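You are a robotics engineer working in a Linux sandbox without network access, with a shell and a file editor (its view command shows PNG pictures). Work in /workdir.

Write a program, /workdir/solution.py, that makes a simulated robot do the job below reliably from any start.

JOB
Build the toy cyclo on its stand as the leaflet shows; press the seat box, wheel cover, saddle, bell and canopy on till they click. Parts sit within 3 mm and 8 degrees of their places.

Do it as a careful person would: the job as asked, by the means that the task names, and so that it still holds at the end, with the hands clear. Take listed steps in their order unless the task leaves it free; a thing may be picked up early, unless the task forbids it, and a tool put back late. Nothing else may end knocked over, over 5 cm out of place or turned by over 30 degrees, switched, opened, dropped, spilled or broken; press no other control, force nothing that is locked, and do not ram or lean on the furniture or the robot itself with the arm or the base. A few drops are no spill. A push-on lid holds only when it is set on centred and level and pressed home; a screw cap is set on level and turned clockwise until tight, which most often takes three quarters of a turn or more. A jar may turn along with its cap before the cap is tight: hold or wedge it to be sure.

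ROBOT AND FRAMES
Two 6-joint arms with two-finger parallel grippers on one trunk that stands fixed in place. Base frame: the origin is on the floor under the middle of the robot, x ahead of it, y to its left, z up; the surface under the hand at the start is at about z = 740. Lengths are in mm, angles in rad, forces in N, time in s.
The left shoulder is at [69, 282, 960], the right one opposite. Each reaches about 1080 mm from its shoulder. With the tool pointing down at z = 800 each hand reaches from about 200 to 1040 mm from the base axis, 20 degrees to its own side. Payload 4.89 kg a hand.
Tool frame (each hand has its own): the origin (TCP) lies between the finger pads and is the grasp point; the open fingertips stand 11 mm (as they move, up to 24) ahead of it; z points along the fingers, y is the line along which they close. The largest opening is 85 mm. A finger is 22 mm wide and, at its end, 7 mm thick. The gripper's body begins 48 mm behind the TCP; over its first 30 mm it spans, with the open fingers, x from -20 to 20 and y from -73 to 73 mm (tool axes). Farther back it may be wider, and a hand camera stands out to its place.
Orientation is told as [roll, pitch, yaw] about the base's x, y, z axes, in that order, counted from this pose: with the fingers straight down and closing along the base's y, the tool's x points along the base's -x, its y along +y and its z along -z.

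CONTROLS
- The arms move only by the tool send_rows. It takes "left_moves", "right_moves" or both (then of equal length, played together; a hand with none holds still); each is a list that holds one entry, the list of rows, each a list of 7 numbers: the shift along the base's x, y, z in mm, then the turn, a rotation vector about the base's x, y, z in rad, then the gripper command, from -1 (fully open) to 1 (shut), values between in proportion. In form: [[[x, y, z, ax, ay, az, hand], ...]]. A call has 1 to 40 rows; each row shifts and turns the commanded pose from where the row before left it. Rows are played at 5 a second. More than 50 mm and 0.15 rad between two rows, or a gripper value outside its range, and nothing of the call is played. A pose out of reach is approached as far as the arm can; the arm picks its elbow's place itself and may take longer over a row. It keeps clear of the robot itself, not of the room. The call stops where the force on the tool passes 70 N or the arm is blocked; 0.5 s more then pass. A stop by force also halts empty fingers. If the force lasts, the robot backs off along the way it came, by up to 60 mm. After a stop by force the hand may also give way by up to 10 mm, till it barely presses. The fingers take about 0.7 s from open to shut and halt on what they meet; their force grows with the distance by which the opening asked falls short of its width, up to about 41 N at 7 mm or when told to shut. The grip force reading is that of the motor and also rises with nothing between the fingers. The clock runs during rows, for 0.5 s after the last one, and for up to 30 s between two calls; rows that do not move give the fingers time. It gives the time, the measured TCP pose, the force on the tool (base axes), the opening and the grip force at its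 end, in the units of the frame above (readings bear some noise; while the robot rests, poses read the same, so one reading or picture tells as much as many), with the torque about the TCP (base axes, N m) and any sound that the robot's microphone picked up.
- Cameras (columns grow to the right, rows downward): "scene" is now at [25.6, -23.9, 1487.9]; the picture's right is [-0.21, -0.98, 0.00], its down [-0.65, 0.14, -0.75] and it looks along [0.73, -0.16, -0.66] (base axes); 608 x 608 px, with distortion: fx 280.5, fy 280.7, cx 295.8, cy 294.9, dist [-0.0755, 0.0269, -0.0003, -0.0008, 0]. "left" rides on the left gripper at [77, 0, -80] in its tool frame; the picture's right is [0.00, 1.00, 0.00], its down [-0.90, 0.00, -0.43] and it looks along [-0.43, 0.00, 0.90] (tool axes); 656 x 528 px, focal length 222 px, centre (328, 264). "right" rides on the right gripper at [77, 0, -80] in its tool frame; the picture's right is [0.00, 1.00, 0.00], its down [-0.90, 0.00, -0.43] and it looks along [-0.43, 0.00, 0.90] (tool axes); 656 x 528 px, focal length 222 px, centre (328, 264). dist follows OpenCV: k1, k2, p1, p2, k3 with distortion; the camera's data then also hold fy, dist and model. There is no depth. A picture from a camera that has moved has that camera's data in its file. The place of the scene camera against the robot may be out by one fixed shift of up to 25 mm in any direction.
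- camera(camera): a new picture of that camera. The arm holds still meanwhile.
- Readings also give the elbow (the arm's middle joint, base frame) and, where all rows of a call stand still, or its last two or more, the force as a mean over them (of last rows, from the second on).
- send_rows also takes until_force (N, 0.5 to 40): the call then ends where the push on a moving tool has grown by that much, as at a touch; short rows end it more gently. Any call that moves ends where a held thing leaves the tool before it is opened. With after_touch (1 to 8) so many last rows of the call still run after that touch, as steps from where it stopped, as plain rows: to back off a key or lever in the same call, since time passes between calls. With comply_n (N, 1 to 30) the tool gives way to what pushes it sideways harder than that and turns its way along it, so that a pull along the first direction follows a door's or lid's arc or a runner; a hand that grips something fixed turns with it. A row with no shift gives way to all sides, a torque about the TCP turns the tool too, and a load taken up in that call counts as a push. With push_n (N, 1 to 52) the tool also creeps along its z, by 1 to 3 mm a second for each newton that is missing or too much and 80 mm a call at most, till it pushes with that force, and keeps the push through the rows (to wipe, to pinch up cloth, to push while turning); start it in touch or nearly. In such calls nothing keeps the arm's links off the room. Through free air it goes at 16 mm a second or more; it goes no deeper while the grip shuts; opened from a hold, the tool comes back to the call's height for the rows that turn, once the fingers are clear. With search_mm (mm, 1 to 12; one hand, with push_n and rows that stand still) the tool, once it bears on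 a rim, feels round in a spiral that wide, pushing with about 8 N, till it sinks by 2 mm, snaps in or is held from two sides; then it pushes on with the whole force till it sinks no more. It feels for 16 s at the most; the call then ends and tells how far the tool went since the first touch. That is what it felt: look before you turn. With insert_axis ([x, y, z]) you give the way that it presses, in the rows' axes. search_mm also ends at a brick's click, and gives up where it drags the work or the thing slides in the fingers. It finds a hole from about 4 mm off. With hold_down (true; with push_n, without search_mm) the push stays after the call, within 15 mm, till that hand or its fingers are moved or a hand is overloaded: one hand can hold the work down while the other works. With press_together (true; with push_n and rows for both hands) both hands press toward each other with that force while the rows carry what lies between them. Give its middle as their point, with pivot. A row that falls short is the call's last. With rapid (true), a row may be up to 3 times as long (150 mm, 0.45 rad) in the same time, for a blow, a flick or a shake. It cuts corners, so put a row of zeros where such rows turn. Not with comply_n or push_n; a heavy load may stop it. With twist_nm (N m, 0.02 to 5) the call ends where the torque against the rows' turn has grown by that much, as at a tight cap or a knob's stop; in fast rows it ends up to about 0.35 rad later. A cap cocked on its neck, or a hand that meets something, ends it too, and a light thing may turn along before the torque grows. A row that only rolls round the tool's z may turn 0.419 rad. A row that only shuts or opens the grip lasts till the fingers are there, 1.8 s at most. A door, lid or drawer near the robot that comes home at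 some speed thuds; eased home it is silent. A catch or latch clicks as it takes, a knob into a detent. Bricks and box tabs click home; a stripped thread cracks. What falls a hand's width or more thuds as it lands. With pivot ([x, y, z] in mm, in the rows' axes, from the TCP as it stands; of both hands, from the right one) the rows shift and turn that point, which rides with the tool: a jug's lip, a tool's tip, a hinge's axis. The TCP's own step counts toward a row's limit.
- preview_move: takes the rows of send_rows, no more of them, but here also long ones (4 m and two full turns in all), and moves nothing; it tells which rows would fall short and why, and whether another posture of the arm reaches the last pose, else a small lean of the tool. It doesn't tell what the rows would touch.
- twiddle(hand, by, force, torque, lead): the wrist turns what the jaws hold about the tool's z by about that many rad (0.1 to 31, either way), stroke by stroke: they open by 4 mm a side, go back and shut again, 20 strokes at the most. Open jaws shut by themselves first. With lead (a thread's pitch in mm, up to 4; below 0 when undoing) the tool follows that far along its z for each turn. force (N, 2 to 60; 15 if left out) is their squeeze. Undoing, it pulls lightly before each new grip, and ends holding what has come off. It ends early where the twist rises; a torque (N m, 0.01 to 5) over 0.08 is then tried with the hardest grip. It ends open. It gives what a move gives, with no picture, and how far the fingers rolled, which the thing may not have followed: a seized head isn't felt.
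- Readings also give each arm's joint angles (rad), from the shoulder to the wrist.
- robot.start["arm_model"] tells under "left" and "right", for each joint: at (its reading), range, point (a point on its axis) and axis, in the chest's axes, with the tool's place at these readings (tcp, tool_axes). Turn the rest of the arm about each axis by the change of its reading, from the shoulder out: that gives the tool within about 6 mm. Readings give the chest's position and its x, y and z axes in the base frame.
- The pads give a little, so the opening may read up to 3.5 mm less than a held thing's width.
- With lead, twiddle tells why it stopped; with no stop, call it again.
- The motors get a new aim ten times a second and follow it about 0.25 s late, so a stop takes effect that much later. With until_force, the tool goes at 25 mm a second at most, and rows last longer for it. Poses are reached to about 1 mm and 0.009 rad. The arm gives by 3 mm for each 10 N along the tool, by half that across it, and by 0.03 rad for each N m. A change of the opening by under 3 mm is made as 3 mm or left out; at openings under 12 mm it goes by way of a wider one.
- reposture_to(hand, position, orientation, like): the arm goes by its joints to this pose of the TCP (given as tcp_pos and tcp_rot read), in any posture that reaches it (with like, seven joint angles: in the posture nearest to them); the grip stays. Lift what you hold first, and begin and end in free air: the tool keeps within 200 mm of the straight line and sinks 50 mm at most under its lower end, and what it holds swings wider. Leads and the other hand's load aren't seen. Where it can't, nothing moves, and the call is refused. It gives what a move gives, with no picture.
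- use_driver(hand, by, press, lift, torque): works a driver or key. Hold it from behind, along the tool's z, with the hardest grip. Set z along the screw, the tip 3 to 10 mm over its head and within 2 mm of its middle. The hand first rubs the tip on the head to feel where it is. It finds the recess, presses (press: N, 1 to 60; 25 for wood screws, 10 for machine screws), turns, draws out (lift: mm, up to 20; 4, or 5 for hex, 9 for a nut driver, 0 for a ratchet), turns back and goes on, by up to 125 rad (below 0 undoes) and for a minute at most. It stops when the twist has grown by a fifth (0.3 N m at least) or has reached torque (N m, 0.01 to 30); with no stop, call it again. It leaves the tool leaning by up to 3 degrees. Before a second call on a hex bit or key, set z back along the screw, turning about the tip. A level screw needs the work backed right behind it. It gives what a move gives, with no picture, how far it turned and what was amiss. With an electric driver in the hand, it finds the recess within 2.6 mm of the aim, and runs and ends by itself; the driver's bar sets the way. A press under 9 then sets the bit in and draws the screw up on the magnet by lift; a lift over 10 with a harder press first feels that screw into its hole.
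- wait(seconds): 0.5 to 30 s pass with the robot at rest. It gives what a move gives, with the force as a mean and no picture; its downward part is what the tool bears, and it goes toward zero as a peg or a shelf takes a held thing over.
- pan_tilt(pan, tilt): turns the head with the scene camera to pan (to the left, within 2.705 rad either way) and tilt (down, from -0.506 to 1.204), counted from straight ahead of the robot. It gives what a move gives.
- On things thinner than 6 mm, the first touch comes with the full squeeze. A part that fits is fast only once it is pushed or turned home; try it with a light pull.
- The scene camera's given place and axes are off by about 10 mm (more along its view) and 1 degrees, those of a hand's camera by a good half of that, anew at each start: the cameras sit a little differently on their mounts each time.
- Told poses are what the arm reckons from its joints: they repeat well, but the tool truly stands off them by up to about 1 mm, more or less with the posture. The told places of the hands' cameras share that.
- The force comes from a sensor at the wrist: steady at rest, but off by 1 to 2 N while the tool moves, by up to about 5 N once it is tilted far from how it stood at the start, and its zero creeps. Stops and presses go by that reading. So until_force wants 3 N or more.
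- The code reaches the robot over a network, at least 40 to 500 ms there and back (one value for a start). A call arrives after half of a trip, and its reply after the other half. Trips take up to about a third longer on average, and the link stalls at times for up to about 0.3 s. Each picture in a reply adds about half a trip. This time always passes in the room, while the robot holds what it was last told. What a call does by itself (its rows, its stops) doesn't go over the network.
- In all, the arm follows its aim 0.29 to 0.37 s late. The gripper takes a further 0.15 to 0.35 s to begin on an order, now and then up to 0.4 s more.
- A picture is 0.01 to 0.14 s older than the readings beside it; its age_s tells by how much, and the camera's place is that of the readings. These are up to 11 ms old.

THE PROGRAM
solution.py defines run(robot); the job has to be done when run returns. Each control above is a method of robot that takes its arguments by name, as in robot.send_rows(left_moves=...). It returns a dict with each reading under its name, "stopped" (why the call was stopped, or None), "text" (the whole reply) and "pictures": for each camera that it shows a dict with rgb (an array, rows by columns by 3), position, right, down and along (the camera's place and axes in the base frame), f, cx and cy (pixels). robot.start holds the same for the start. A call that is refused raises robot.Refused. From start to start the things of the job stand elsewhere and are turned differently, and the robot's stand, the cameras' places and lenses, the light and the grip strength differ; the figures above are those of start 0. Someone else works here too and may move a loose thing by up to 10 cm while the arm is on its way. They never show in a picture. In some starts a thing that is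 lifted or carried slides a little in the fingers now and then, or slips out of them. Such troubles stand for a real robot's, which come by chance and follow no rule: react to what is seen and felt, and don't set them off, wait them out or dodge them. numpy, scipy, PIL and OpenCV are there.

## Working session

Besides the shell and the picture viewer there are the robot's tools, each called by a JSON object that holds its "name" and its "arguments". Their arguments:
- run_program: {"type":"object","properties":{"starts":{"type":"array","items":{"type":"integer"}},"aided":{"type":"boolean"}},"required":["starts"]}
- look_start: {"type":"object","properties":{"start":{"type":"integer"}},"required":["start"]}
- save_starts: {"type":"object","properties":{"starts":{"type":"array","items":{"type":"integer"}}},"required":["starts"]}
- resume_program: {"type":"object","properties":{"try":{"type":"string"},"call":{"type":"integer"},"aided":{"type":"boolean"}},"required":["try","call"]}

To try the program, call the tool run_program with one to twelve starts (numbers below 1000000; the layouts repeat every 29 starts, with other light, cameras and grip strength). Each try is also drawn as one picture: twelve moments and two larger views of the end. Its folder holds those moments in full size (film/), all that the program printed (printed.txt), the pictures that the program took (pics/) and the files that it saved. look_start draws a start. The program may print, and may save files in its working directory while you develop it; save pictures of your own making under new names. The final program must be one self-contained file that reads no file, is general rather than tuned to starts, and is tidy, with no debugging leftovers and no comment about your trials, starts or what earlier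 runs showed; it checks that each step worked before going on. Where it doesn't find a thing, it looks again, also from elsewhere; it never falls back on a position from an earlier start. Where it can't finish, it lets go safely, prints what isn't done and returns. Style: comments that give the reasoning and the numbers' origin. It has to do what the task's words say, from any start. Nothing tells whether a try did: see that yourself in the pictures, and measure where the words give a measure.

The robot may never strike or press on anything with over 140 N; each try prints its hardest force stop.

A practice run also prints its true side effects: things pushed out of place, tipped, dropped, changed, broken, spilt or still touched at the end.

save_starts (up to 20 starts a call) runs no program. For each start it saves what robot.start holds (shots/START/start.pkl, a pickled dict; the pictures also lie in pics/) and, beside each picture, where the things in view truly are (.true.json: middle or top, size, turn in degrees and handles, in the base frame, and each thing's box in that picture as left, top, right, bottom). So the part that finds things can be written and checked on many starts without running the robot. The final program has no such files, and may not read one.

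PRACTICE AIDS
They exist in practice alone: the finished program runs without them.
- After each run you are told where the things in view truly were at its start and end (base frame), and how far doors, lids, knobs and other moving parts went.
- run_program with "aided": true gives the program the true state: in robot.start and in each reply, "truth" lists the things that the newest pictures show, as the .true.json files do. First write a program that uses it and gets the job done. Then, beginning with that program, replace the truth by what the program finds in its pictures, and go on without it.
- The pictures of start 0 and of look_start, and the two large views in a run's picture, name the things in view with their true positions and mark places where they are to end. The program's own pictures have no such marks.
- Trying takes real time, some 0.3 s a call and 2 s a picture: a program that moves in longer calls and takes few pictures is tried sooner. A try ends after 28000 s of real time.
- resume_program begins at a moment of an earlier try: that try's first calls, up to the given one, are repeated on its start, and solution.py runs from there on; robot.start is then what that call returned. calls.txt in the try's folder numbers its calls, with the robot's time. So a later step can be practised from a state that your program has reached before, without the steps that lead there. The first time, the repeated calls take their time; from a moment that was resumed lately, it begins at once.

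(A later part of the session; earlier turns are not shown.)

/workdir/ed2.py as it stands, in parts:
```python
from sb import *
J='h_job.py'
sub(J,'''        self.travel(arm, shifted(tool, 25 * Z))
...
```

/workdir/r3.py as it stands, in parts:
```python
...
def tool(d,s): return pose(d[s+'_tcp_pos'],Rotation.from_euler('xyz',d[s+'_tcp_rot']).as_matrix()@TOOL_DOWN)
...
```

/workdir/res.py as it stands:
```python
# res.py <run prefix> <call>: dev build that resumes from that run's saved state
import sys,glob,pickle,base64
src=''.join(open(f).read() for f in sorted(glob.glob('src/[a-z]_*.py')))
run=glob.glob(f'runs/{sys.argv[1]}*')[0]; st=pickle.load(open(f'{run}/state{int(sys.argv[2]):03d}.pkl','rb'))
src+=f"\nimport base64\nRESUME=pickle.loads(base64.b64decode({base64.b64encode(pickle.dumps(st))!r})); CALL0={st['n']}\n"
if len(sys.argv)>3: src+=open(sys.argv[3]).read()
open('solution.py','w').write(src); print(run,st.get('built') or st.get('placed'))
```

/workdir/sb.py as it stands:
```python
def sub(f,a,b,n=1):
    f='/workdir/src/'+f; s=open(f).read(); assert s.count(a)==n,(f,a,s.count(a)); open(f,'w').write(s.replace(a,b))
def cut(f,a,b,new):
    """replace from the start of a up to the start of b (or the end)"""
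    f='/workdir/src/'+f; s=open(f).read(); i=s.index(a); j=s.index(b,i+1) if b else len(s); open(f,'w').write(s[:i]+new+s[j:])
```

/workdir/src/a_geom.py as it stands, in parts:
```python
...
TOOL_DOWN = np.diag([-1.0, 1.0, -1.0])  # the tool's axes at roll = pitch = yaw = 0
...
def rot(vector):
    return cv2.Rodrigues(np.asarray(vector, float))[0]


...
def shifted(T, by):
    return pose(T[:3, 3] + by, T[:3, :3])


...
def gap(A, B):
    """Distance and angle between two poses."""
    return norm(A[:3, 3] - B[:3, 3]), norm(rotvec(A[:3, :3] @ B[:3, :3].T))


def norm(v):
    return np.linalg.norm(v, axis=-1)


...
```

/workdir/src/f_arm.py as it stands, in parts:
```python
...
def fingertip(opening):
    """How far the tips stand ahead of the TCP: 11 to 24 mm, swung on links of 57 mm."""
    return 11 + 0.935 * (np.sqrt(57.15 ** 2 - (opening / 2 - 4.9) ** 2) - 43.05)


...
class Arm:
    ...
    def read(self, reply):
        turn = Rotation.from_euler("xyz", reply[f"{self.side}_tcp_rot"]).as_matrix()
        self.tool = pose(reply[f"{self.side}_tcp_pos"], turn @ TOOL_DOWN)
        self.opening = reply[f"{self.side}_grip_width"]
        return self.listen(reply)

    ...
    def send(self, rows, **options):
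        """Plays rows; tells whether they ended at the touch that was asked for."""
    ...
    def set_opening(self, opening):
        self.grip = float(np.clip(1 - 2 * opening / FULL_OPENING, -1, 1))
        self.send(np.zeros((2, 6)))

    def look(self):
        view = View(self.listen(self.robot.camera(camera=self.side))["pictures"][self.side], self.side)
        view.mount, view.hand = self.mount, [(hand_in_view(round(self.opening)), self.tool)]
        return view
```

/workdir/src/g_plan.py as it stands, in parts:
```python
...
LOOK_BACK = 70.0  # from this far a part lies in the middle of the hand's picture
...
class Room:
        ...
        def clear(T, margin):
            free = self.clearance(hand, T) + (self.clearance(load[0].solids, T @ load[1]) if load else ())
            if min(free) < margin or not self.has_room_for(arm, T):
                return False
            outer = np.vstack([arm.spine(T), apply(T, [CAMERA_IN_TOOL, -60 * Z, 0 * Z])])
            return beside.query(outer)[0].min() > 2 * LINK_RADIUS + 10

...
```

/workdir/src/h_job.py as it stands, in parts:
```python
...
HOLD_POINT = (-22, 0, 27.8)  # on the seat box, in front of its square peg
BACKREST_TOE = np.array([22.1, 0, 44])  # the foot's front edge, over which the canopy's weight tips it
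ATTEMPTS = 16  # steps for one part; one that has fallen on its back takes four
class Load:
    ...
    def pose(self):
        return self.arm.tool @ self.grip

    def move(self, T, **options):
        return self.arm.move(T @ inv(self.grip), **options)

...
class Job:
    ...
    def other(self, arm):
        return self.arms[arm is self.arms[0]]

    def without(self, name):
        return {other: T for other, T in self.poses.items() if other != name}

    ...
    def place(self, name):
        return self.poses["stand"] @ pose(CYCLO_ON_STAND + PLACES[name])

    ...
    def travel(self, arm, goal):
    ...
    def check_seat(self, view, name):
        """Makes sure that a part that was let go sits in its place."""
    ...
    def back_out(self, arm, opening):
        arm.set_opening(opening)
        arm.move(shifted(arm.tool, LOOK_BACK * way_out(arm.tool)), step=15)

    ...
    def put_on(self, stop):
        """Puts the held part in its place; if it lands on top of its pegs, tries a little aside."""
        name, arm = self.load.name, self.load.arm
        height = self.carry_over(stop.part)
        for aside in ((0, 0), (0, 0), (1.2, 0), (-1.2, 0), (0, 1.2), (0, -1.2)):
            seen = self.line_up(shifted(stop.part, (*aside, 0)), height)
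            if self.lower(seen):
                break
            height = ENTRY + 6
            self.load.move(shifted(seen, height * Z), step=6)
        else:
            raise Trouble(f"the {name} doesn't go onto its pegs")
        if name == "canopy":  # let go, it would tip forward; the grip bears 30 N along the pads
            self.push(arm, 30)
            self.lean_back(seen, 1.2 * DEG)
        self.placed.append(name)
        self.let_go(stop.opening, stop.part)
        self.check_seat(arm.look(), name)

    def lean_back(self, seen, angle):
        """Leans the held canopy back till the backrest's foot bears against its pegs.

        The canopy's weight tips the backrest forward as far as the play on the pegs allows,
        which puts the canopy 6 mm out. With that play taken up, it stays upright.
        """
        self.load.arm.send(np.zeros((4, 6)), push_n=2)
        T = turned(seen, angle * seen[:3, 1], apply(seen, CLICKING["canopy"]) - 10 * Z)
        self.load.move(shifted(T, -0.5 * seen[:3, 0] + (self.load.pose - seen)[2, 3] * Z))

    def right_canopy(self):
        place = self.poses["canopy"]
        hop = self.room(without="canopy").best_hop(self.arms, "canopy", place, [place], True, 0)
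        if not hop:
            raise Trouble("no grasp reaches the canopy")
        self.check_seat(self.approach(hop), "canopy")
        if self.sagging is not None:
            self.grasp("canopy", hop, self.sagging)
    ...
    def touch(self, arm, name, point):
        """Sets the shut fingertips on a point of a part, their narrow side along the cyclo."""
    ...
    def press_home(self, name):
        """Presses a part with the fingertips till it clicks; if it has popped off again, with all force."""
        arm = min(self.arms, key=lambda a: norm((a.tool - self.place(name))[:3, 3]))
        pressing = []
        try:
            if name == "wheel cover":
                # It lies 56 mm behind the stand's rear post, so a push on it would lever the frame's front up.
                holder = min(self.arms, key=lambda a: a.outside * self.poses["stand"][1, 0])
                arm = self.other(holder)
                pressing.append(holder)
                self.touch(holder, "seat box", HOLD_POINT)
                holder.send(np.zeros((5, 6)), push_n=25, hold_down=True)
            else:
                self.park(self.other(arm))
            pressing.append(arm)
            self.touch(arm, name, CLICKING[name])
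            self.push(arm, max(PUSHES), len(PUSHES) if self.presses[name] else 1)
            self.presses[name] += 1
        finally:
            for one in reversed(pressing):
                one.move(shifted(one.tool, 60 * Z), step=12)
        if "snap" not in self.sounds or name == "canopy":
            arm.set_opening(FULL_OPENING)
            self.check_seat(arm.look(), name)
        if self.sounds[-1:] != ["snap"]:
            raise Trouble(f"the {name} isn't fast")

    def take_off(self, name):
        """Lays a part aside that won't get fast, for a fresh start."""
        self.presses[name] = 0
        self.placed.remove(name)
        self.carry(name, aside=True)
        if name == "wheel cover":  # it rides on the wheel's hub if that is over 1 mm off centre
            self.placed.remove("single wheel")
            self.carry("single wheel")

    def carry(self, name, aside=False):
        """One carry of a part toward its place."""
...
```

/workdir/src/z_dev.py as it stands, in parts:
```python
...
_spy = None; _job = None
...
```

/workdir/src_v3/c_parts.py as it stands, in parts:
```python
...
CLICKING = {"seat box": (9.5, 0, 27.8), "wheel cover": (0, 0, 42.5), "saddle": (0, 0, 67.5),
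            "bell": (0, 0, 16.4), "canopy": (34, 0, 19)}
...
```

```bash
cd /workdir && cat runs/021_start64/printed.txt | cut -c1-220
```

```text
point (0, 0, 42.5)
   8 [ 619.9 -112.5  867.3] [-0.6, -1.2, 8.0] [0.02, -0.09, 0.01]
   14 [ 620.2 -112.5  867.2] [-1.1, -1.5, 12.6] [-0.05, 0.02, -0.01]
   17 [ 621.  -112.5  867. ] [-2.0, -2.0, 17.1] [-0.05, 0.03, 0.01]
   20 [ 621.2 -112.4  866.9] [-2.7, -2.0, 19.2] [-0.07, 0.1, 0.0]
   HEARD 170 snap 23
   23 [ 620.8 -112.6  866. ] [-3.8, -2.5, 21.4] [-0.1, 0.11, -0.01]
   18 [ 620.9 -112.6  866. ] [-2.7, -1.9, 17.3] [-0.07, 0.05, 0.01]
   14 [ 620.9 -112.6  866. ] [-1.7, -1.7, 13.2] [-0.02, 0.03, 0.01]
   10 [ 621.  -112.6  866.1] [-1.2, -1.4, 10.3] [-0.03, -0.01, 0.01]
   7 [ 621.  -112.6  866.1] [0.2, -1.0, 6.4] [-0.01, -0.02, 0.02]
   4 [ 620.9 -112.6  866.2] [0.5, -0.7, 4.2] [-0.01, -0.04, 0.01]
   HEARD 176 pop 2
   2 [ 620.1 -112.5  867.3] [0.3, -0.4, 2.2] [0.04, -0.02, -0.01]
   truth {'wheel cover': ([620.0, -113.0, 823.0], 90.0, 0), 'single wheel': ([619.0, -113.0, 795.0], 89.0, 15), 'cyclo frame': ([620.0, 5.0, 797.0], -90.0, 0)}
point (0, -8, 42.5)
   8 [ 611.9 -113.2  867.1] [-0.6, 0.8, 8.3] [0.02, 0.01, 0.0]
   14 [ 611.9 -113.1  867. ] [-2.2, -1.6, 14.6] [0.02, 0.06, -0.01]
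   17 [ 611.8 -112.8  866.8] [-3.1, -1.7, 17.1] [-0.03, 0.03, 0.0]
   20 [ 611.9 -112.9  866.8] [-3.5, 0.0, 19.6] [0.01, 0.03, 0.0]
   23 [ 611.9 -112.9  866.6] [-4.2, -0.1, 23.5] [0.02, 0.07, -0.02]
   HEARD 189 snap 26
   26 [ 612.1 -113.1  865.8] [-5.0, -2.9, 26.1] [-0.06, 0.15, 0.04]
   18 [ 612.2 -113.1  865.9] [-3.0, -2.1, 17.5] [-0.01, 0.08, 0.03]
   14 [ 612.3 -113.1  865.9] [-1.8, -1.4, 12.7] [-0.04, 0.07, 0.03]
   10 [ 612.3 -113.1  865.9] [-1.3, -1.3, 10.4] [-0.01, 0.05, 0.02]
   7 [ 612.3 -113.1  866. ] [-0.1, -1.0, 6.0] [0.02, 0.04, 0.01]
   4 [ 612.3 -113.1  866. ] [0.2, -0.5, 4.2] [-0.01, 0.01, 0.01]
   HEARD 195 pop 2
   2 [ 611.7 -113.1  867.4] [0.4, 0.3, 2.2] [-0.06, -0.02, 0.0]
   truth {'wheel cover': ([620.0, -113.0, 823.0], 90.0, 0), 'single wheel': ([620.0, -113.0, 795.0], 90.0, 15), 'cyclo frame': ([620.0, 5.0, 797.0], -90.0, 0)}
point (0, 8, 42.5)
   8 [ 627.7 -113.   867. ] [-0.3, -0.8, 7.8] [0.02, 0.07, 0.01]
   14 [ 628.  -113.   866.9] [-1.6, -1.6, 14.2] [0.02, 0.15, 0.02]
   17 [ 628.  -113.3  866.8] [-2.6, 0.2, 16.3] [0.04, 0.15, -0.03]
   20 [ 628.1 -113.2  866.7] [-3.3, -0.2, 19.0] [0.07, 0.17, 0.0]
   HEARD 207 snap 23
   23 [ 628.  -113.4  865.8] [-4.1, -2.1, 21.0] [-0.05, 0.22, 0.01]
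   18 [ 628.  -113.3  865.8] [-2.4, -1.5, 16.6] [-0.08, 0.21, 0.0]
   14 [ 628.  -113.3  865.9] [-1.9, -1.2, 12.0] [-0.07, 0.12, 0.01]
   10 [ 628.  -113.3  865.9] [-1.0, -1.4, 9.8] [0.01, 0.13, 0.0]
   7 [ 627.9 -113.3  865.9] [-1.0, -1.0, 8.1] [-0.01, 0.05, 0.01]
   4 [ 627.9 -113.3  865.9] [-0.2, -0.7, 5.4] [-0.01, 0.06, 0.0]
   HEARD 213 pop 2
   2 [ 627.2 -112.9  867.3] [0.7, -0.3, 2.4] [0.05, 0.0, -0.01]
   truth {'wheel cover': ([621.0, -114.0, 823.0], 90.0, 0), 'single wheel': ([620.0, -113.0, 795.0], 90.0, 15), 'cyclo frame': ([621.0, 5.0, 797.0], -90.0, 0)}
point (-8, 0, 42)
   8 [ 620.3 -104.8  866.7] [-0.8, -0.5, 8.0] [-0.02, 0.05, 0.01]
   14 [ 620.4 -104.7  866.5] [-2.6, -1.1, 14.3] [-0.1, 0.06, 0.03]
   17 [ 620.4 -104.8  866.5] [-2.9, 0.9, 16.4] [-0.06, 0.11, 0.01]
   20 [ 620.4 -104.8  866.4] [-3.8, 0.6, 20.6] [-0.07, 0.14, 0.02]
   HEARD 225 snap 23
   23 [ 620.  -105.   865.8] [-4.6, 0.9, 21.4] [-0.08, 0.16, 0.0]
   18 [ 619.9 -105.1  865.9] [-3.4, 0.5, 18.6] [-0.01, 0.12, 0.01]
   14 [ 619.9 -105.1  865.9] [-2.0, 1.2, 14.5] [-0.03, 0.14, 0.0]
   10 [ 619.9 -105.1  866. ] [-1.3, 1.8, 9.8] [-0.04, 0.05, -0.01]
   7 [ 619.9 -105.1  866. ] [-0.6, 1.7, 7.8] [0.0, 0.05, -0.01]
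   4 [ 619.9 -105.1  866. ] [-0.2, -0.5, 5.6] [-0.02, 0.06, -0.01]
   2 [ 619.7 -105.1  866.1] [1.1, -0.1, 2.3] [0.0, -0.05, 0.0]
   truth {'wheel cover': ([621.0, -114.0, 822.0], 90.0, 0), 'single wheel': ([620.0, -113.0, 795.0], 90.0, 15), 'cyclo frame': ([620.0, 5.0, 797.0], -90.0, 0)}
HOLDS
   truth {'wheel cover': ([621.0, -114.0, 822.0], 90.0, 0), 'single wheel': ([620.0, -113.0, 795.0], 90.0, 15), 'cyclo frame': ([620.0, 5.0, 797.0], -90.0, 0)}
Not done: wheel cover, footrest, saddle, seat pad, handlebar, bell, backrest, canopy.
calls 236 sim 535s real 271s off: ['wheel cover [ 1.4 -0.7  0.6] tilt 0', 'footrest [  35.5 -419.6  -60.4] tilt 0', 'saddle [ 220.4 -115.9  -80.9] tilt 90', 'seat pad [ 211.5 -130.7  -88.7] tilt 0', 'handlebar [   5.5 -3
```

```bash
cd /workdir && cat > ex0.py <<'E'
def _exp(self):
    name='wheel cover'
    holder = min(self.arms, key=lambda a: a.outside * self.poses["stand"][1, 0]); arm = self.other(holder)
    def tr():
        arm.look(); t=_spy.truth; print('   truth', {k:(t[k]['centre'],t[k]['yaw'],t[k]['tilt']) for k in ('wheel cover','single wheel','cyclo frame')})
    self.touch(holder, "seat box", HOLD_POINT)
    holder.send(np.zeros((5, 6)), push_n=25, hold_down=True)
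    for pt in PTS:
        print('point',pt); self.sounds.clear()
        self.touch(arm, name, pt)
        for f in (8,16,22,26,30,36):
            if 'snap' in self.sounds: break
            r=arm.read(arm.robot.send_rows(**{f"{arm.side}_moves": [[[0,0,0,0,0,0,1.0]]*4]}, push_n=f)); print('  ',f,arm.tool[:3,3],r[arm.side+'_contact_force'],r[arm.side+'_ft_torque'])
        for f in (10,6,2):
            r=arm.read(arm.robot.send_rows(**{f"{arm.side}_moves": [[[0,0,0,0,0,0,1.0]]*6]}, push_n=f)); print('  ',f,arm.tool[:3,3],r[arm.side+'_contact_force'],r[arm.side+'_ft_torque'])
        arm.move(shifted(arm.tool,30*Z),step=10)
        if self.sounds[-1:]==['snap']: print('HOLDS'); break
    holder.move(shifted(holder.tool,60*Z),step=12); tr()
Job.build=_exp
Job.withdraw=lambda s:None
Job.undone=lambda s:[]
E
(cat ex0.py; echo "PTS=[(14,0,41.5),(8,0,42),(-4,0,42),(-8,0,42),(-14,0,41.5)]") > ex.py; python3 res.py 020_start64 156 ex.py
```

```text
runs/020_start64 ['frame', 'front wheel pair', 'pedal crank', 'single wheel', 'seat box', 'wheel cover']
```

{"name": "resume_program", "arguments": {"try": "020_start64", "call": 156, "aided": true}}

```text
start 64: the program ran to its end; ended at 444 s after 30 calls; force stops 0; side effects: none; picture: runs/022_start64/film.png
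truly, at the start (base frame, mm): cyclo frame middle [631.0, 245.0, 753.0], turned -6.0 degrees; front wheel pair middle [765.0, 374.0, 786.0], turned -90.0 degrees; pedal crank middle [575.0, 376.0, 786.0], turned -90.0 degrees; single wheel middle [660.0, 376.0, 786.0], turned -90.0 degrees; footrest middle [655.0, -277.0, 760.0], turned -133.0 degrees; handlebar middle [625.0, -365.0, 784.0], turned -123.0 degrees; seat pad middle [831.0, -43.0, 748.0], turned 79.0 degrees; backrest middle [724.0, 38.0, 784.0], turned 39.0 degrees; seat box middle [666.0, -459.0, 759.0], turned 127.0 degrees; wheel cover middle [455.0, -377.0, 761.0], turned -133.0 degrees; saddle middle [840.0, -137.0, 753.0], turned 58.0 degrees; bell middle [795.0, -386.0, 748.0], turned -128.0 degrees; canopy middle [416.0, 3.0, 749.0], turned 69.0 degrees; leaflet middle [1013.0, -1.0, 873.0], turned -89.0 degrees
truly, at the end (base frame, mm): cyclo frame middle [620.0, 5.0, 797.0], turned -90.0 degrees; front wheel pair middle [619.0, 81.0, 795.0], turned 90.0 degrees; pedal crank middle [620.0, -23.0, 795.0], turned 90.0 degrees; single wheel middle [619.0, -113.0, 795.0], turned 90.0 degrees; footrest middle [655.0, -277.0, 760.0], turned -133.0 degrees; handlebar middle [625.0, -365.0, 784.0], turned -123.0 degrees; seat pad middle [831.0, -43.0, 748.0], turned 79.0 degrees; backrest middle [724.0, 38.0, 784.0], turned 39.0 degrees; seat box middle [620.0, 79.0, 819.0], turned -90.0 degrees; wheel cover middle [620.0, -113.0, 822.0], turned 90.0 degrees; saddle middle [840.0, -137.0, 753.0], turned 58.0 degrees; bell middle [795.0, -386.0, 748.0], turned -128.0 degrees; canopy middle [416.0, 3.0, 749.0], turned 69.0 degrees; leaflet middle [1013.0, -1.0, 873.0], turned -89.0 degrees
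point (14, 0, 41.5)
   8 [ 619.9 -127.1  866.1] [-0.2, -1.0, 8.2] [0.03, 0.1, -0.01]
   16 [ 620.  -127.1  865.9] [-2.4, -1.8, 14.8] [0.04, 0.08, 0.03]
   HEARD 168 snap 22
   22 [ 619.8 -127.7  864.9] [-4.4, -4.8, 22.1] [-0.03, 0.21, 0.1]
   10 [ 619.7 -127.6  865. ] [-0.4, -1.2, 8.0] [0.04, 0.09, 0.07]
   6 [ 619.7 -127.6  865.1] [-0.3, -3.6, 6.4] [0.01, 0.08, 0.05]
   HEARD 171 pop 2
   2 [ 619.3 -126.7  866.3] [0.7, -0.3, 2.1] [0.02, 0.05, -0.03]
point (8, 0, 42)
   8 [ 620.  -121.3  866.9] [0.2, 0.7, 8.1] [0.07, 0.1, -0.01]
   16 [ 620.4 -121.   866.7] [-2.2, -1.4, 17.2] [0.0, 0.11, 0.03]
   22 [ 620.5 -121.1  866.6] [-2.9, -2.5, 21.5] [0.05, 0.21, 0.05]
   HEARD 180 snap 26
   26 [ 620.6 -121.6  866. ] [-4.7, -2.6, 26.1] [0.02, 0.17, 0.07]
   10 [ 620.7 -121.6  866.2] [-0.8, -1.2, 10.5] [0.05, 0.1, 0.06]
   6 [ 620.7 -121.6  866.2] [0.8, -0.3, 4.1] [0.02, 0.05, 0.02]
   2 [ 619.5 -121.4  866.4] [-0.5, -0.5, 1.8] [0.02, -0.03, 0.0]
HOLDS
   truth {'wheel cover': ([620.0, -113.0, 822.0], 90.0, 0), 'single wheel': ([619.0, -113.0, 795.0], 90.0, 15), 'cyclo frame': ([620.0, 5.0, 797.0], -90.0, 0)}
The cyclo is built.
calls 186 sim 444s real 94s off: ['footrest [  35.5 -419.6  -60.4] tilt 0', 'saddle [ 220.4 -115.9  -80.9] tilt 90', 'seat pad [ 211.5 -130.7  -88.7] tilt 0', 'handlebar [   5.5 -384.7  -60.8] tilt 0', 'bell [ 175.5 -405.7 -140.4] tilt 0', 'backrest [104.5 -17.1 -88.8] tilt 0', 'canopy [-203.5  -83.7 -168.8] tilt 0']
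```

```bash
cd /workdir && cat $(ls -d runs/* | tail -1)/printed.txt | cut -c1-200
```

```text
point (14, 0, 41.5)
   8 [ 619.9 -127.1  866.1] [-0.2, -1.0, 8.2] [0.03, 0.1, -0.01]
   16 [ 620.  -127.1  865.9] [-2.4, -1.8, 14.8] [0.04, 0.08, 0.03]
   HEARD 168 snap 22
   22 [ 619.8 -127.7  864.9] [-4.4, -4.8, 22.1] [-0.03, 0.21, 0.1]
   10 [ 619.7 -127.6  865. ] [-0.4, -1.2, 8.0] [0.04, 0.09, 0.07]
   6 [ 619.7 -127.6  865.1] [-0.3, -3.6, 6.4] [0.01, 0.08, 0.05]
   HEARD 171 pop 2
   2 [ 619.3 -126.7  866.3] [0.7, -0.3, 2.1] [0.02, 0.05, -0.03]
point (8, 0, 42)
   8 [ 620.  -121.3  866.9] [0.2, 0.7, 8.1] [0.07, 0.1, -0.01]
   16 [ 620.4 -121.   866.7] [-2.2, -1.4, 17.2] [0.0, 0.11, 0.03]
   22 [ 620.5 -121.1  866.6] [-2.9, -2.5, 21.5] [0.05, 0.21, 0.05]
   HEARD 180 snap 26
   26 [ 620.6 -121.6  866. ] [-4.7, -2.6, 26.1] [0.02, 0.17, 0.07]
   10 [ 620.7 -121.6  866.2] [-0.8, -1.2, 10.5] [0.05, 0.1, 0.06]
   6 [ 620.7 -121.6  866.2] [0.8, -0.3, 4.1] [0.02, 0.05, 0.02]
   2 [ 619.5 -121.4  866.4] [-0.5, -0.5, 1.8] [0.02, -0.03, 0.0]
HOLDS
   truth {'wheel cover': ([620.0, -113.0, 822.0], 90.0, 0), 'single wheel': ([619.0, -113.0, 795.0], 90.0, 15), 'cyclo frame': ([620.0, 5.0, 797.0], -90.0, 0)}
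The cyclo is built.
calls 186 sim 444s real 94s off: ['footrest [  35.5 -419.6  -60.4] tilt 0', 'saddle [ 220.4 -115.9  -80.9] tilt 90', 'seat pad [ 211.5 -130.7  -88.7] tilt 0', 'handlebar [   5.5 -384.7  -60.8] tilt 0'
```

```bash
cd /workdir && (cat ex0.py; echo "PTS=[(-8,0,42),(-8,0,42),(-8,0,42),(-11,0,42),(-14,0,41.5)]") > ex.py; python3 res.py 020_start64 156 ex.py
```

```text
runs/020_start64 ['frame', 'front wheel pair', 'pedal crank', 'single wheel', 'seat box', 'wheel cover']
```

{"name": "resume_program", "arguments": {"try": "020_start64", "call": 156, "aided": true}}

```text
start 64: the program ran to its end; ended at 423 s after 18 calls; force stops 0; side effects: none; picture: runs/023_start64/film.png
truly, at the start (base frame, mm): cyclo frame middle [631.0, 245.0, 753.0], turned -6.0 degrees; front wheel pair middle [765.0, 374.0, 786.0], turned -90.0 degrees; pedal crank middle [575.0, 376.0, 786.0], turned -90.0 degrees; single wheel middle [660.0, 376.0, 786.0], turned -90.0 degrees; footrest middle [655.0, -277.0, 760.0], turned -133.0 degrees; handlebar middle [625.0, -365.0, 784.0], turned -123.0 degrees; seat pad middle [831.0, -43.0, 748.0], turned 79.0 degrees; backrest middle [724.0, 38.0, 784.0], turned 39.0 degrees; seat box middle [666.0, -459.0, 759.0], turned 127.0 degrees; wheel cover middle [455.0, -377.0, 761.0], turned -133.0 degrees; saddle middle [840.0, -137.0, 753.0], turned 58.0 degrees; bell middle [795.0, -386.0, 748.0], turned -128.0 degrees; canopy middle [416.0, 3.0, 749.0], turned 69.0 degrees; leaflet middle [1013.0, -1.0, 873.0], turned -89.0 degrees
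truly, at the end (base frame, mm): cyclo frame middle [620.0, 5.0, 797.0], turned -90.0 degrees; front wheel pair middle [619.0, 81.0, 795.0], turned 90.0 degrees; pedal crank middle [620.0, -23.0, 795.0], turned 90.0 degrees; single wheel middle [619.0, -113.0, 795.0], turned 90.0 degrees; footrest middle [655.0, -277.0, 760.0], turned -133.0 degrees; handlebar middle [625.0, -365.0, 784.0], turned -123.0 degrees; seat pad middle [831.0, -43.0, 748.0], turned 79.0 degrees; backrest middle [724.0, 38.0, 784.0], turned 39.0 degrees; seat box middle [620.0, 79.0, 819.0], turned -90.0 degrees; wheel cover middle [620.0, -113.0, 822.0], turned 90.0 degrees; saddle middle [840.0, -137.0, 753.0], turned 58.0 degrees; bell middle [795.0, -386.0, 748.0], turned -128.0 degrees; canopy middle [416.0, 3.0, 749.0], turned 69.0 degrees; leaflet middle [1013.0, -1.0, 873.0], turned -89.0 degrees
point (-8, 0, 42)
   8 [ 619.6 -105.3  866.8] [-0.3, 0.7, 8.1] [-0.01, 0.05, 0.0]
   16 [ 619.8 -105.   866.6] [-2.9, -1.4, 16.7] [-0.09, 0.13, 0.04]
   HEARD 168 snap 22
   22 [ 619.6 -105.1  865.8] [-4.2, -0.5, 21.7] [-0.05, 0.25, 0.03]
   10 [ 619.6 -105.   865.9] [-0.8, -1.0, 10.1] [-0.04, 0.17, 0.03]
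   6 [ 619.6 -105.   866. ] [0.1, -1.1, 5.6] [0.03, 0.12, 0.02]
   HEARD 171 pop 2
   2 [ 619.3 -105.   866.2] [0.6, 0.1, 2.7] [0.01, 0.0, -0.01]
   HEARD 172 snap 
HOLDS
   truth {'wheel cover': ([620.0, -113.0, 822.0], 90.0, 0), 'single wheel': ([619.0, -113.0, 795.0], 90.0, 15), 'cyclo frame': ([620.0, 5.0, 797.0], -90.0, 0)}
The cyclo is built.
calls 174 sim 422s real 44s off: ['footrest [  35.5 -419.6  -60.4] tilt 0', 'saddle [ 220.4 -115.9  -80.9] tilt 90', 'seat pad [ 211.5 -130.7  -88.7] tilt 0', 'handlebar [   5.5 -384.7  -60.8] tilt 0', 'bell [ 175.5 -405.7 -140.4] tilt 0', 'backrest [104.5 -17.1 -88.8] tilt 0', 'canopy [-203.5  -83.7 -168.8] tilt 0']
```

```bash
cd /workdir && (cat ex0.py; echo "PTS=[(8,0,42),(8,0,42),(8,0,42),(-14,0,41.5),(-20,0,40)]") > ex.py; python3 res.py 020_start64 156 ex.py
```

```text
runs/020_start64 ['frame', 'front wheel pair', 'pedal crank', 'single wheel', 'seat box', 'wheel cover']
```

{"name": "resume_program", "arguments": {"try": "020_start64", "call": 156, "aided": true}}

```text
start 64: the program ran to its end; ended at 465 s after 42 calls; force stops 0; side effects: none; picture: runs/024_start64/film.png
truly, at the start (base frame, mm): cyclo frame middle [631.0, 245.0, 753.0], turned -6.0 degrees; front wheel pair middle [765.0, 374.0, 786.0], turned -90.0 degrees; pedal crank middle [575.0, 376.0, 786.0], turned -90.0 degrees; single wheel middle [660.0, 376.0, 786.0], turned -90.0 degrees; footrest middle [655.0, -277.0, 760.0], turned -133.0 degrees; handlebar middle [625.0, -365.0, 784.0], turned -123.0 degrees; seat pad middle [831.0, -43.0, 748.0], turned 79.0 degrees; backrest middle [724.0, 38.0, 784.0], turned 39.0 degrees; seat box middle [666.0, -459.0, 759.0], turned 127.0 degrees; wheel cover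 middle [455.0, -377.0, 761.0], turned -133.0 degrees; saddle middle [840.0, -137.0, 753.0], turned 58.0 degrees; bell middle [795.0, -386.0, 748.0], turned -128.0 degrees; canopy middle [416.0, 3.0, 749.0], turned 69.0 degrees; leaflet middle [1013.0, -1.0, 873.0], turned -89.0 degrees
truly, at the end (base frame, mm): cyclo frame middle [620.0, 5.0, 797.0], turned -90.0 degrees; front wheel pair middle [620.0, 81.0, 795.0], turned 90.0 degrees; pedal crank middle [620.0, -23.0, 795.0], turned 90.0 degrees; single wheel middle [619.0, -113.0, 795.0], turned 90.0 degrees; footrest middle [655.0, -277.0, 760.0], turned -133.0 degrees; handlebar middle [625.0, -365.0, 784.0], turned -123.0 degrees; seat pad middle [831.0, -43.0, 748.0], turned 79.0 degrees; backrest middle [724.0, 38.0, 784.0], turned 39.0 degrees; seat box middle [620.0, 79.0, 819.0], turned -90.0 degrees; wheel cover middle [621.0, -113.0, 822.0], turned 90.0 degrees; saddle middle [840.0, -137.0, 753.0], turned 58.0 degrees; bell middle [795.0, -386.0, 748.0], turned -128.0 degrees; canopy middle [416.0, 3.0, 749.0], turned 69.0 degrees; leaflet middle [1013.0, -1.0, 873.0], turned -89.0 degrees
point (8, 0, 42)
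   8 [ 620.1 -121.5  866.9] [-0.5, 0.1, 8.5] [0.0, 0.04, -0.03]
   16 [ 620.1 -121.3  866.8] [-1.7, -0.9, 15.3] [0.0, 0.15, -0.05]
   22 [ 620.2 -121.2  866.6] [-3.3, -1.4, 21.7] [0.0, 0.14, -0.06]
   HEARD 169 snap 26
   26 [ 620.3 -121.3  865.8] [-4.6, -2.3, 26.0] [0.03, 0.19, -0.01]
   10 [ 620.4 -121.3  865.9] [-1.1, -0.6, 10.9] [0.0, 0.04, -0.02]
   6 [ 620.4 -121.3  865.9] [0.3, -0.2, 6.3] [-0.01, 0.04, -0.02]
   HEARD 172 pop 2
   2 [ 619.7 -121.4  867. ] [-0.5, -0.1, 2.9] [0.01, 0.03, -0.01]
point (8, 0, 42)
   8 [ 619.7 -121.3  867. ] [-0.8, 0.7, 7.8] [0.01, -0.01, -0.01]
   16 [ 619.8 -121.1  866.8] [-2.6, 0.7, 14.6] [0.08, 0.03, -0.04]
   HEARD 180 snap 22
   22 [ 619.8 -121.1  865.8] [-4.6, -0.1, 22.1] [0.06, 0.17, -0.06]
   10 [ 619.8 -121.   866. ] [-1.1, -1.4, 10.5] [0.08, 0.09, -0.04]
   6 [ 619.8 -121.1  866. ] [0.0, 1.9, 5.9] [0.08, 0.03, -0.04]
   HEARD 183 pop 2
   2 [ 619.6 -121.   866.3] [0.9, -0.4, 3.2] [0.03, -0.03, -0.02]
point (8, 0, 42)
   8 [ 619.6 -121.   867. ] [-0.7, -0.6, 8.1] [0.02, 0.04, -0.03]
   16 [ 619.5 -120.8  866.8] [-4.5, -1.1, 15.2] [-0.01, 0.15, -0.04]
   22 [ 619.5 -120.9  866.7] [-3.8, -1.8, 21.1] [0.0, 0.14, -0.01]
   HEARD 192 snap 26
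   26 [ 619.7 -121.   865.9] [-7.8, -3.0, 26.8] [0.05, 0.24, 0.01]
   10 [ 619.7 -121.   866.1] [-1.2, -1.1, 10.7] [0.03, 0.08, 0.02]
   6 [ 619.7 -121.   866.1] [-0.2, -0.7, 6.2] [0.01, 0.05, 0.02]
   2 [ 619.7 -121.   866.3] [-1.4, 0.0, 2.0] [-0.01, 0.04, 0.0]
HOLDS
   truth {'wheel cover': ([621.0, -113.0, 822.0], 90.0, 0), 'single wheel': ([619.0, -113.0, 795.0], 90.0, 15), 'cyclo frame': ([620.0, 5.0, 797.0], -90.0, 0)}
The cyclo is built.
calls 198 sim 465s real 100s off: ['footrest [  35.5 -419.6  -60.4] tilt 0', 'saddle [ 220.4 -115.9  -80.9] tilt 90', 'seat pad [ 211.5 -130.7  -88.7] tilt 0', 'handlebar [   5.5 -384.7  -60.8] tilt 0', 'bell [ 175.5 -405.7 -140.4] tilt 0', 'backrest [104.5 -17.1 -88.8] tilt 0', 'canopy [-203.5  -83.7 -168.8] tilt 0']
```

```bash
cd /workdir && cat > ex0.py <<'E'
def _exp(self):
    name='wheel cover'
    holder = min(self.arms, key=lambda a: a.outside * self.poses["stand"][1, 0]); arm = self.other(holder)
    def tr():
        arm.look(); t=_spy.truth; print('   truth', {k:(t[k]['centre'],t[k]['yaw'],t[k]['tilt']) for k in ('wheel cover','single wheel','cyclo frame')})
    self.touch(holder, "seat box", HOLD_POINT)
    holder.send(np.zeros((5, 6)), push_n=25, hold_down=True)
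    def go(f,d=(0,0),n=4):
        r=arm.read(arm.robot.send_rows(**{f"{arm.side}_moves": [[[d[0]/n,d[1]/n,0,0,0,0,1.0]]*n]}, push_n=f)); print('  ',f,arm.tool[:3,3],r[arm.side+'_contact_force'],r[arm.side+'_ft_torque']); return np.array(r[arm.side+'_contact_force'])
    for want in PTS:
        print('want',want); self.sounds.clear()
        self.touch(arm, name, CLICKING[name])
        F=go(8)
        for f in (8,8,12,16,19,22,26,30,36):
            if 'snap' in self.sounds: break
            F=go(f,np.clip((F[:2]-np.array(want)*f)*0.15,-1,1))
        for f in (10,6,2): F=go(f,np.clip(F[:2]*0.1,-1,1),6)
        arm.move(shifted(arm.tool,30*Z),step=10); tr()
        if self.sounds[-1:]==['snap']: print('HOLDS'); break
    holder.move(shifted(holder.tool,60*Z),step=12); tr()
Job.build=_exp
Job.withdraw=lambda s:None
Job.undone=lambda s:[]
E
(cat ex0.py; echo "PTS=[(0.25,0),(0.25,0),(0,0)]") > ex.py; python3 res.py 020_start64 156 ex.py
```

```text
runs/020_start64 ['frame', 'front wheel pair', 'pedal crank', 'single wheel', 'seat box', 'wheel cover']
```

{"name": "resume_program", "arguments": {"try": "020_start64", "call": 156, "aided": true}}

```text
start 64: the program ran to its end; ended at 430 s after 23 calls; force stops 0; side effects: none; picture: runs/025_start64/film.png
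truly, at the start (base frame, mm): cyclo frame middle [631.0, 245.0, 753.0], turned -6.0 degrees; front wheel pair middle [765.0, 374.0, 786.0], turned -90.0 degrees; pedal crank middle [575.0, 376.0, 786.0], turned -90.0 degrees; single wheel middle [660.0, 376.0, 786.0], turned -90.0 degrees; footrest middle [655.0, -277.0, 760.0], turned -133.0 degrees; handlebar middle [625.0, -365.0, 784.0], turned -123.0 degrees; seat pad middle [831.0, -43.0, 748.0], turned 79.0 degrees; backrest middle [724.0, 38.0, 784.0], turned 39.0 degrees; seat box middle [666.0, -459.0, 759.0], turned 127.0 degrees; wheel cover middle [455.0, -377.0, 761.0], turned -133.0 degrees; saddle middle [840.0, -137.0, 753.0], turned 58.0 degrees; bell middle [795.0, -386.0, 748.0], turned -128.0 degrees; canopy middle [416.0, 3.0, 749.0], turned 69.0 degrees; leaflet middle [1013.0, -1.0, 873.0], turned -89.0 degrees
truly, at the end (base frame, mm): cyclo frame middle [620.0, 5.0, 797.0], turned -90.0 degrees; front wheel pair middle [619.0, 81.0, 795.0], turned 90.0 degrees; pedal crank middle [620.0, -23.0, 795.0], turned 90.0 degrees; single wheel middle [619.0, -114.0, 795.0], turned 90.0 degrees; footrest middle [655.0, -277.0, 760.0], turned -133.0 degrees; handlebar middle [625.0, -365.0, 784.0], turned -123.0 degrees; seat pad middle [831.0, -43.0, 748.0], turned 79.0 degrees; backrest middle [724.0, 38.0, 784.0], turned 39.0 degrees; seat box middle [620.0, 79.0, 819.0], turned -90.0 degrees; wheel cover middle [619.0, -114.0, 821.0], turned 90.0 degrees; saddle middle [840.0, -137.0, 753.0], turned 58.0 degrees; bell middle [795.0, -386.0, 748.0], turned -128.0 degrees; canopy middle [416.0, 3.0, 749.0], turned 69.0 degrees; leaflet middle [1013.0, -1.0, 873.0], turned -89.0 degrees
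want (0.25, 0)
   8 [ 620.  -113.5  867. ] [-0.7, -1.2, 8.5] [0.04, 0.03, 0.01]
   8 [ 620.1 -113.5  867. ] [-0.5, -1.1, 8.1] [0.03, 0.03, 0.0]
   8 [ 620.1 -113.5  867. ] [-0.8, -1.0, 8.2] [0.02, 0.0, -0.01]
   12 [ 619.8 -113.5  866.9] [0.4, -1.4, 11.8] [0.03, 0.01, 0.01]
   16 [ 619.8 -113.5  866.9] [0.0, -1.8, 16.4] [0.01, 0.07, 0.01]
   19 [ 619.1 -114.   866.7] [1.7, 0.1, 17.8] [0.08, 0.07, 0.02]
   HEARD 172 snap 22
   22 [ 619.2 -113.9  866. ] [2.3, 0.2, 20.1] [0.07, 0.07, -0.01]
   10 [ 618.8 -114.   866.1] [3.8, 1.5, 10.6] [0.07, -0.03, -0.02]
   6 [ 618.7 -113.8  865.9] [1.9, -0.7, 7.5] [0.03, -0.02, 0.0]
   2 [ 617.6 -113.7  866. ] [0.6, -0.1, 2.3] [0.04, -0.05, -0.01]
   truth {'wheel cover': ([619.0, -114.0, 821.0], 90.0, 0), 'single wheel': ([619.0, -114.0, 795.0], 90.0, 5), 'cyclo frame': ([620.0, 5.0, 797.0], -90.0, 0)}
HOLDS
   truth {'wheel cover': ([619.0, -114.0, 821.0], 90.0, 0), 'single wheel': ([619.0, -114.0, 795.0], 90.0, 5), 'cyclo frame': ([620.0, 5.0, 797.0], -90.0, 0)}
The cyclo is built.
calls 179 sim 429s real 63s off: ['footrest [  35.5 -419.6  -60.4] tilt 0', 'saddle [ 220.4 -115.9  -80.9] tilt 90', 'seat pad [ 211.5 -130.7  -88.7] tilt 0', 'handlebar [   5.5 -384.7  -60.8] tilt 0', 'bell [ 175.5 -405.7 -140.4] tilt 0', 'backrest [104.5 -17.1 -88.8] tilt 0', 'canopy [-203.5  -83.7 -168.8] tilt 0']
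```

```bash
cd /workdir && cp -r src src_v4 && python3 - <<'E'
from sb import *
sub('h_job.py','''        self.check_seat(arm.look(), name)

    def lean_back(''','''        self.check_seat(arm.look(), name)
        if name == "single wheel":
            self.centre_wheel(arm)

    def centre_wheel(self, arm):
        """Pinches the fork at the single wheel's axle, which is just as long as the fork is wide.

        A millimetre off centre, the wheel's hub lies under the cover's foot, and the cover pops off again.
        """
        axle = self.place("single wheel")
        tool = min((axle @ pose((0, 0, fingertip(FORK_WIDTH) - 5), rot(yaw * Z) @ TOOL_DOWN) for yaw in (0, np.pi)),
                   key=lambda T: gap(T, arm.tool)[1])
        arm.set_opening(FORK_WIDTH + 16)
        self.travel(arm, shifted(tool, LOOK_BACK * Z))
        if not arm.move(tool, step=5, until_force=5):
            arm.set_opening(FORK_WIDTH - 3)
        self.back_out(arm, FORK_WIDTH + 16)

    def lean_back(''')
sub('h_job.py','''        if name == "wheel cover":  # it rides on the wheel's hub if that is over 1 mm off centre
            self.placed.remove("single wheel")
            self.carry("single wheel")
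''','''        if name == "wheel cover":
            self.centre_wheel(self.nearest_arm(self.place(name)))
''')
sub('h_job.py','''        arm = min(self.arms, key=lambda a: norm((a.tool - self.place(name))[:3, 3]))
''','''        arm = self.nearest_arm(self.place(name))
''')
sub('h_job.py','''    def without(self, name):
''','''    def nearest_arm(self, T):
        return min(self.arms, key=lambda arm: gap(arm.tool, T)[0])

    def without(self, name):
''')
sub('h_job.py','''BACKREST_TOE =''','''FORK_WIDTH = 39.8  # of the frame's rear
BACKREST_TOE =''')
E
cat > ex.py <<'E'
def _exp(self):
    def tr():
        self.arms[1].look(); t=_spy.truth; print('   truth', {k:(t[k]['centre'],t[k]['yaw'],t[k]['tilt']) for k in ('wheel cover','single wheel','cyclo frame')})
    self.take_off('wheel cover'); tr()
    self.carry('wheel cover'); tr()
    try: self.press_home('wheel cover')
    finally: tr()
Job.build=_exp
Job.withdraw=lambda s:None
Job.undone=lambda s:[]
E
python3 res.py 020_start64 156 ex.py
```

```text
runs/020_start64 ['frame', 'front wheel pair', 'pedal crank', 'single wheel', 'seat box', 'wheel cover']
```

{"name": "resume_program", "arguments": {"try": "020_start64", "call": 156, "aided": true}}

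```text
start 64: the program ran to its end; ended at 524 s after 61 calls; force stops 0; side effects: none; picture: runs/026_start64/film.png
truly, at the start (base frame, mm): cyclo frame middle [631.0, 245.0, 753.0], turned -6.0 degrees; front wheel pair middle [765.0, 374.0, 786.0], turned -90.0 degrees; pedal crank middle [575.0, 376.0, 786.0], turned -90.0 degrees; single wheel middle [660.0, 376.0, 786.0], turned -90.0 degrees; footrest middle [655.0, -277.0, 760.0], turned -133.0 degrees; handlebar middle [625.0, -365.0, 784.0], turned -123.0 degrees; seat pad middle [831.0, -43.0, 748.0], turned 79.0 degrees; backrest middle [724.0, 38.0, 784.0], turned 39.0 degrees; seat box middle [666.0, -459.0, 759.0], turned 127.0 degrees; wheel cover middle [455.0, -377.0, 761.0], turned -133.0 degrees; saddle middle [840.0, -137.0, 753.0], turned 58.0 degrees; bell middle [795.0, -386.0, 748.0], turned -128.0 degrees; canopy middle [416.0, 3.0, 749.0], turned 69.0 degrees; leaflet middle [1013.0, -1.0, 873.0], turned -89.0 degrees
truly, at the end (base frame, mm): cyclo frame middle [620.0, 5.0, 797.0], turned -90.0 degrees; front wheel pair middle [619.0, 81.0, 795.0], turned 90.0 degrees; pedal crank middle [620.0, -23.0, 795.0], turned 90.0 degrees; single wheel middle [620.0, -114.0, 795.0], turned 90.0 degrees; footrest middle [655.0, -277.0, 760.0], turned -133.0 degrees; handlebar middle [625.0, -365.0, 784.0], turned -123.0 degrees; seat pad middle [831.0, -43.0, 748.0], turned 79.0 degrees; backrest middle [724.0, 38.0, 784.0], turned 39.0 degrees; seat box middle [620.0, 79.0, 819.0], turned -90.0 degrees; wheel cover middle [620.0, -114.0, 821.0], turned 90.0 degrees; saddle middle [840.0, -137.0, 753.0], turned 58.0 degrees; bell middle [795.0, -386.0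, 748.0], turned -128.0 degrees; canopy middle [416.0, 3.0, 749.0], turned 69.0 degrees; leaflet middle [1013.0, -1.0, 873.0], turned -89.0 degrees
[156] wheel cover: right via [ 430. -175.  740.] [ 0.  0. 90.] w=46.8 open 67/67 tilt 0/0 cost 1.0 at [ 620. -113.] (0.8s)
   truth {'wheel cover': ([430.0, -176.0, 761.0], -90.0, 0), 'single wheel': ([620.0, -114.0, 795.0], 90.0, 3), 'cyclo frame': ([620.0, 5.0, 797.0], -90.0, 0)}
[178] wheel cover: right FINAL w=46.8 open 67/67 tilt 0/0 cost 1.0 at [ 430. -175.] (0.4s)
   truth {'wheel cover': ([619.0, -113.0, 823.0], 90.0, 0), 'single wheel': ([619.0, -114.0, 795.0], 90.0, 4), 'cyclo frame': ([620.0, 5.0, 797.0], -90.0, 0)}
   HEARD 213 snap 22
   truth {'wheel cover': ([620.0, -114.0, 821.0], 90.0, 0), 'single wheel': ([620.0, -114.0, 795.0], 90.0, 6), 'cyclo frame': ([620.0, 5.0, 797.0], -90.0, 0)}
The cyclo is built.
calls 217 sim 524s real 141s off: ['footrest [  35.5 -419.6  -60.4] tilt 0', 'saddle [ 220.4 -115.9  -80.9] tilt 90', 'seat pad [ 211.5 -130.7  -88.7] tilt 0', 'handlebar [   5.5 -384.7  -60.8] tilt 0', 'bell [ 175.5 -405.7 -140.4] tilt 0', 'backrest [104.5 -17.1 -88.8] tilt 0', 'canopy [-203.5  -83.7 -168.8] tilt 0']
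```

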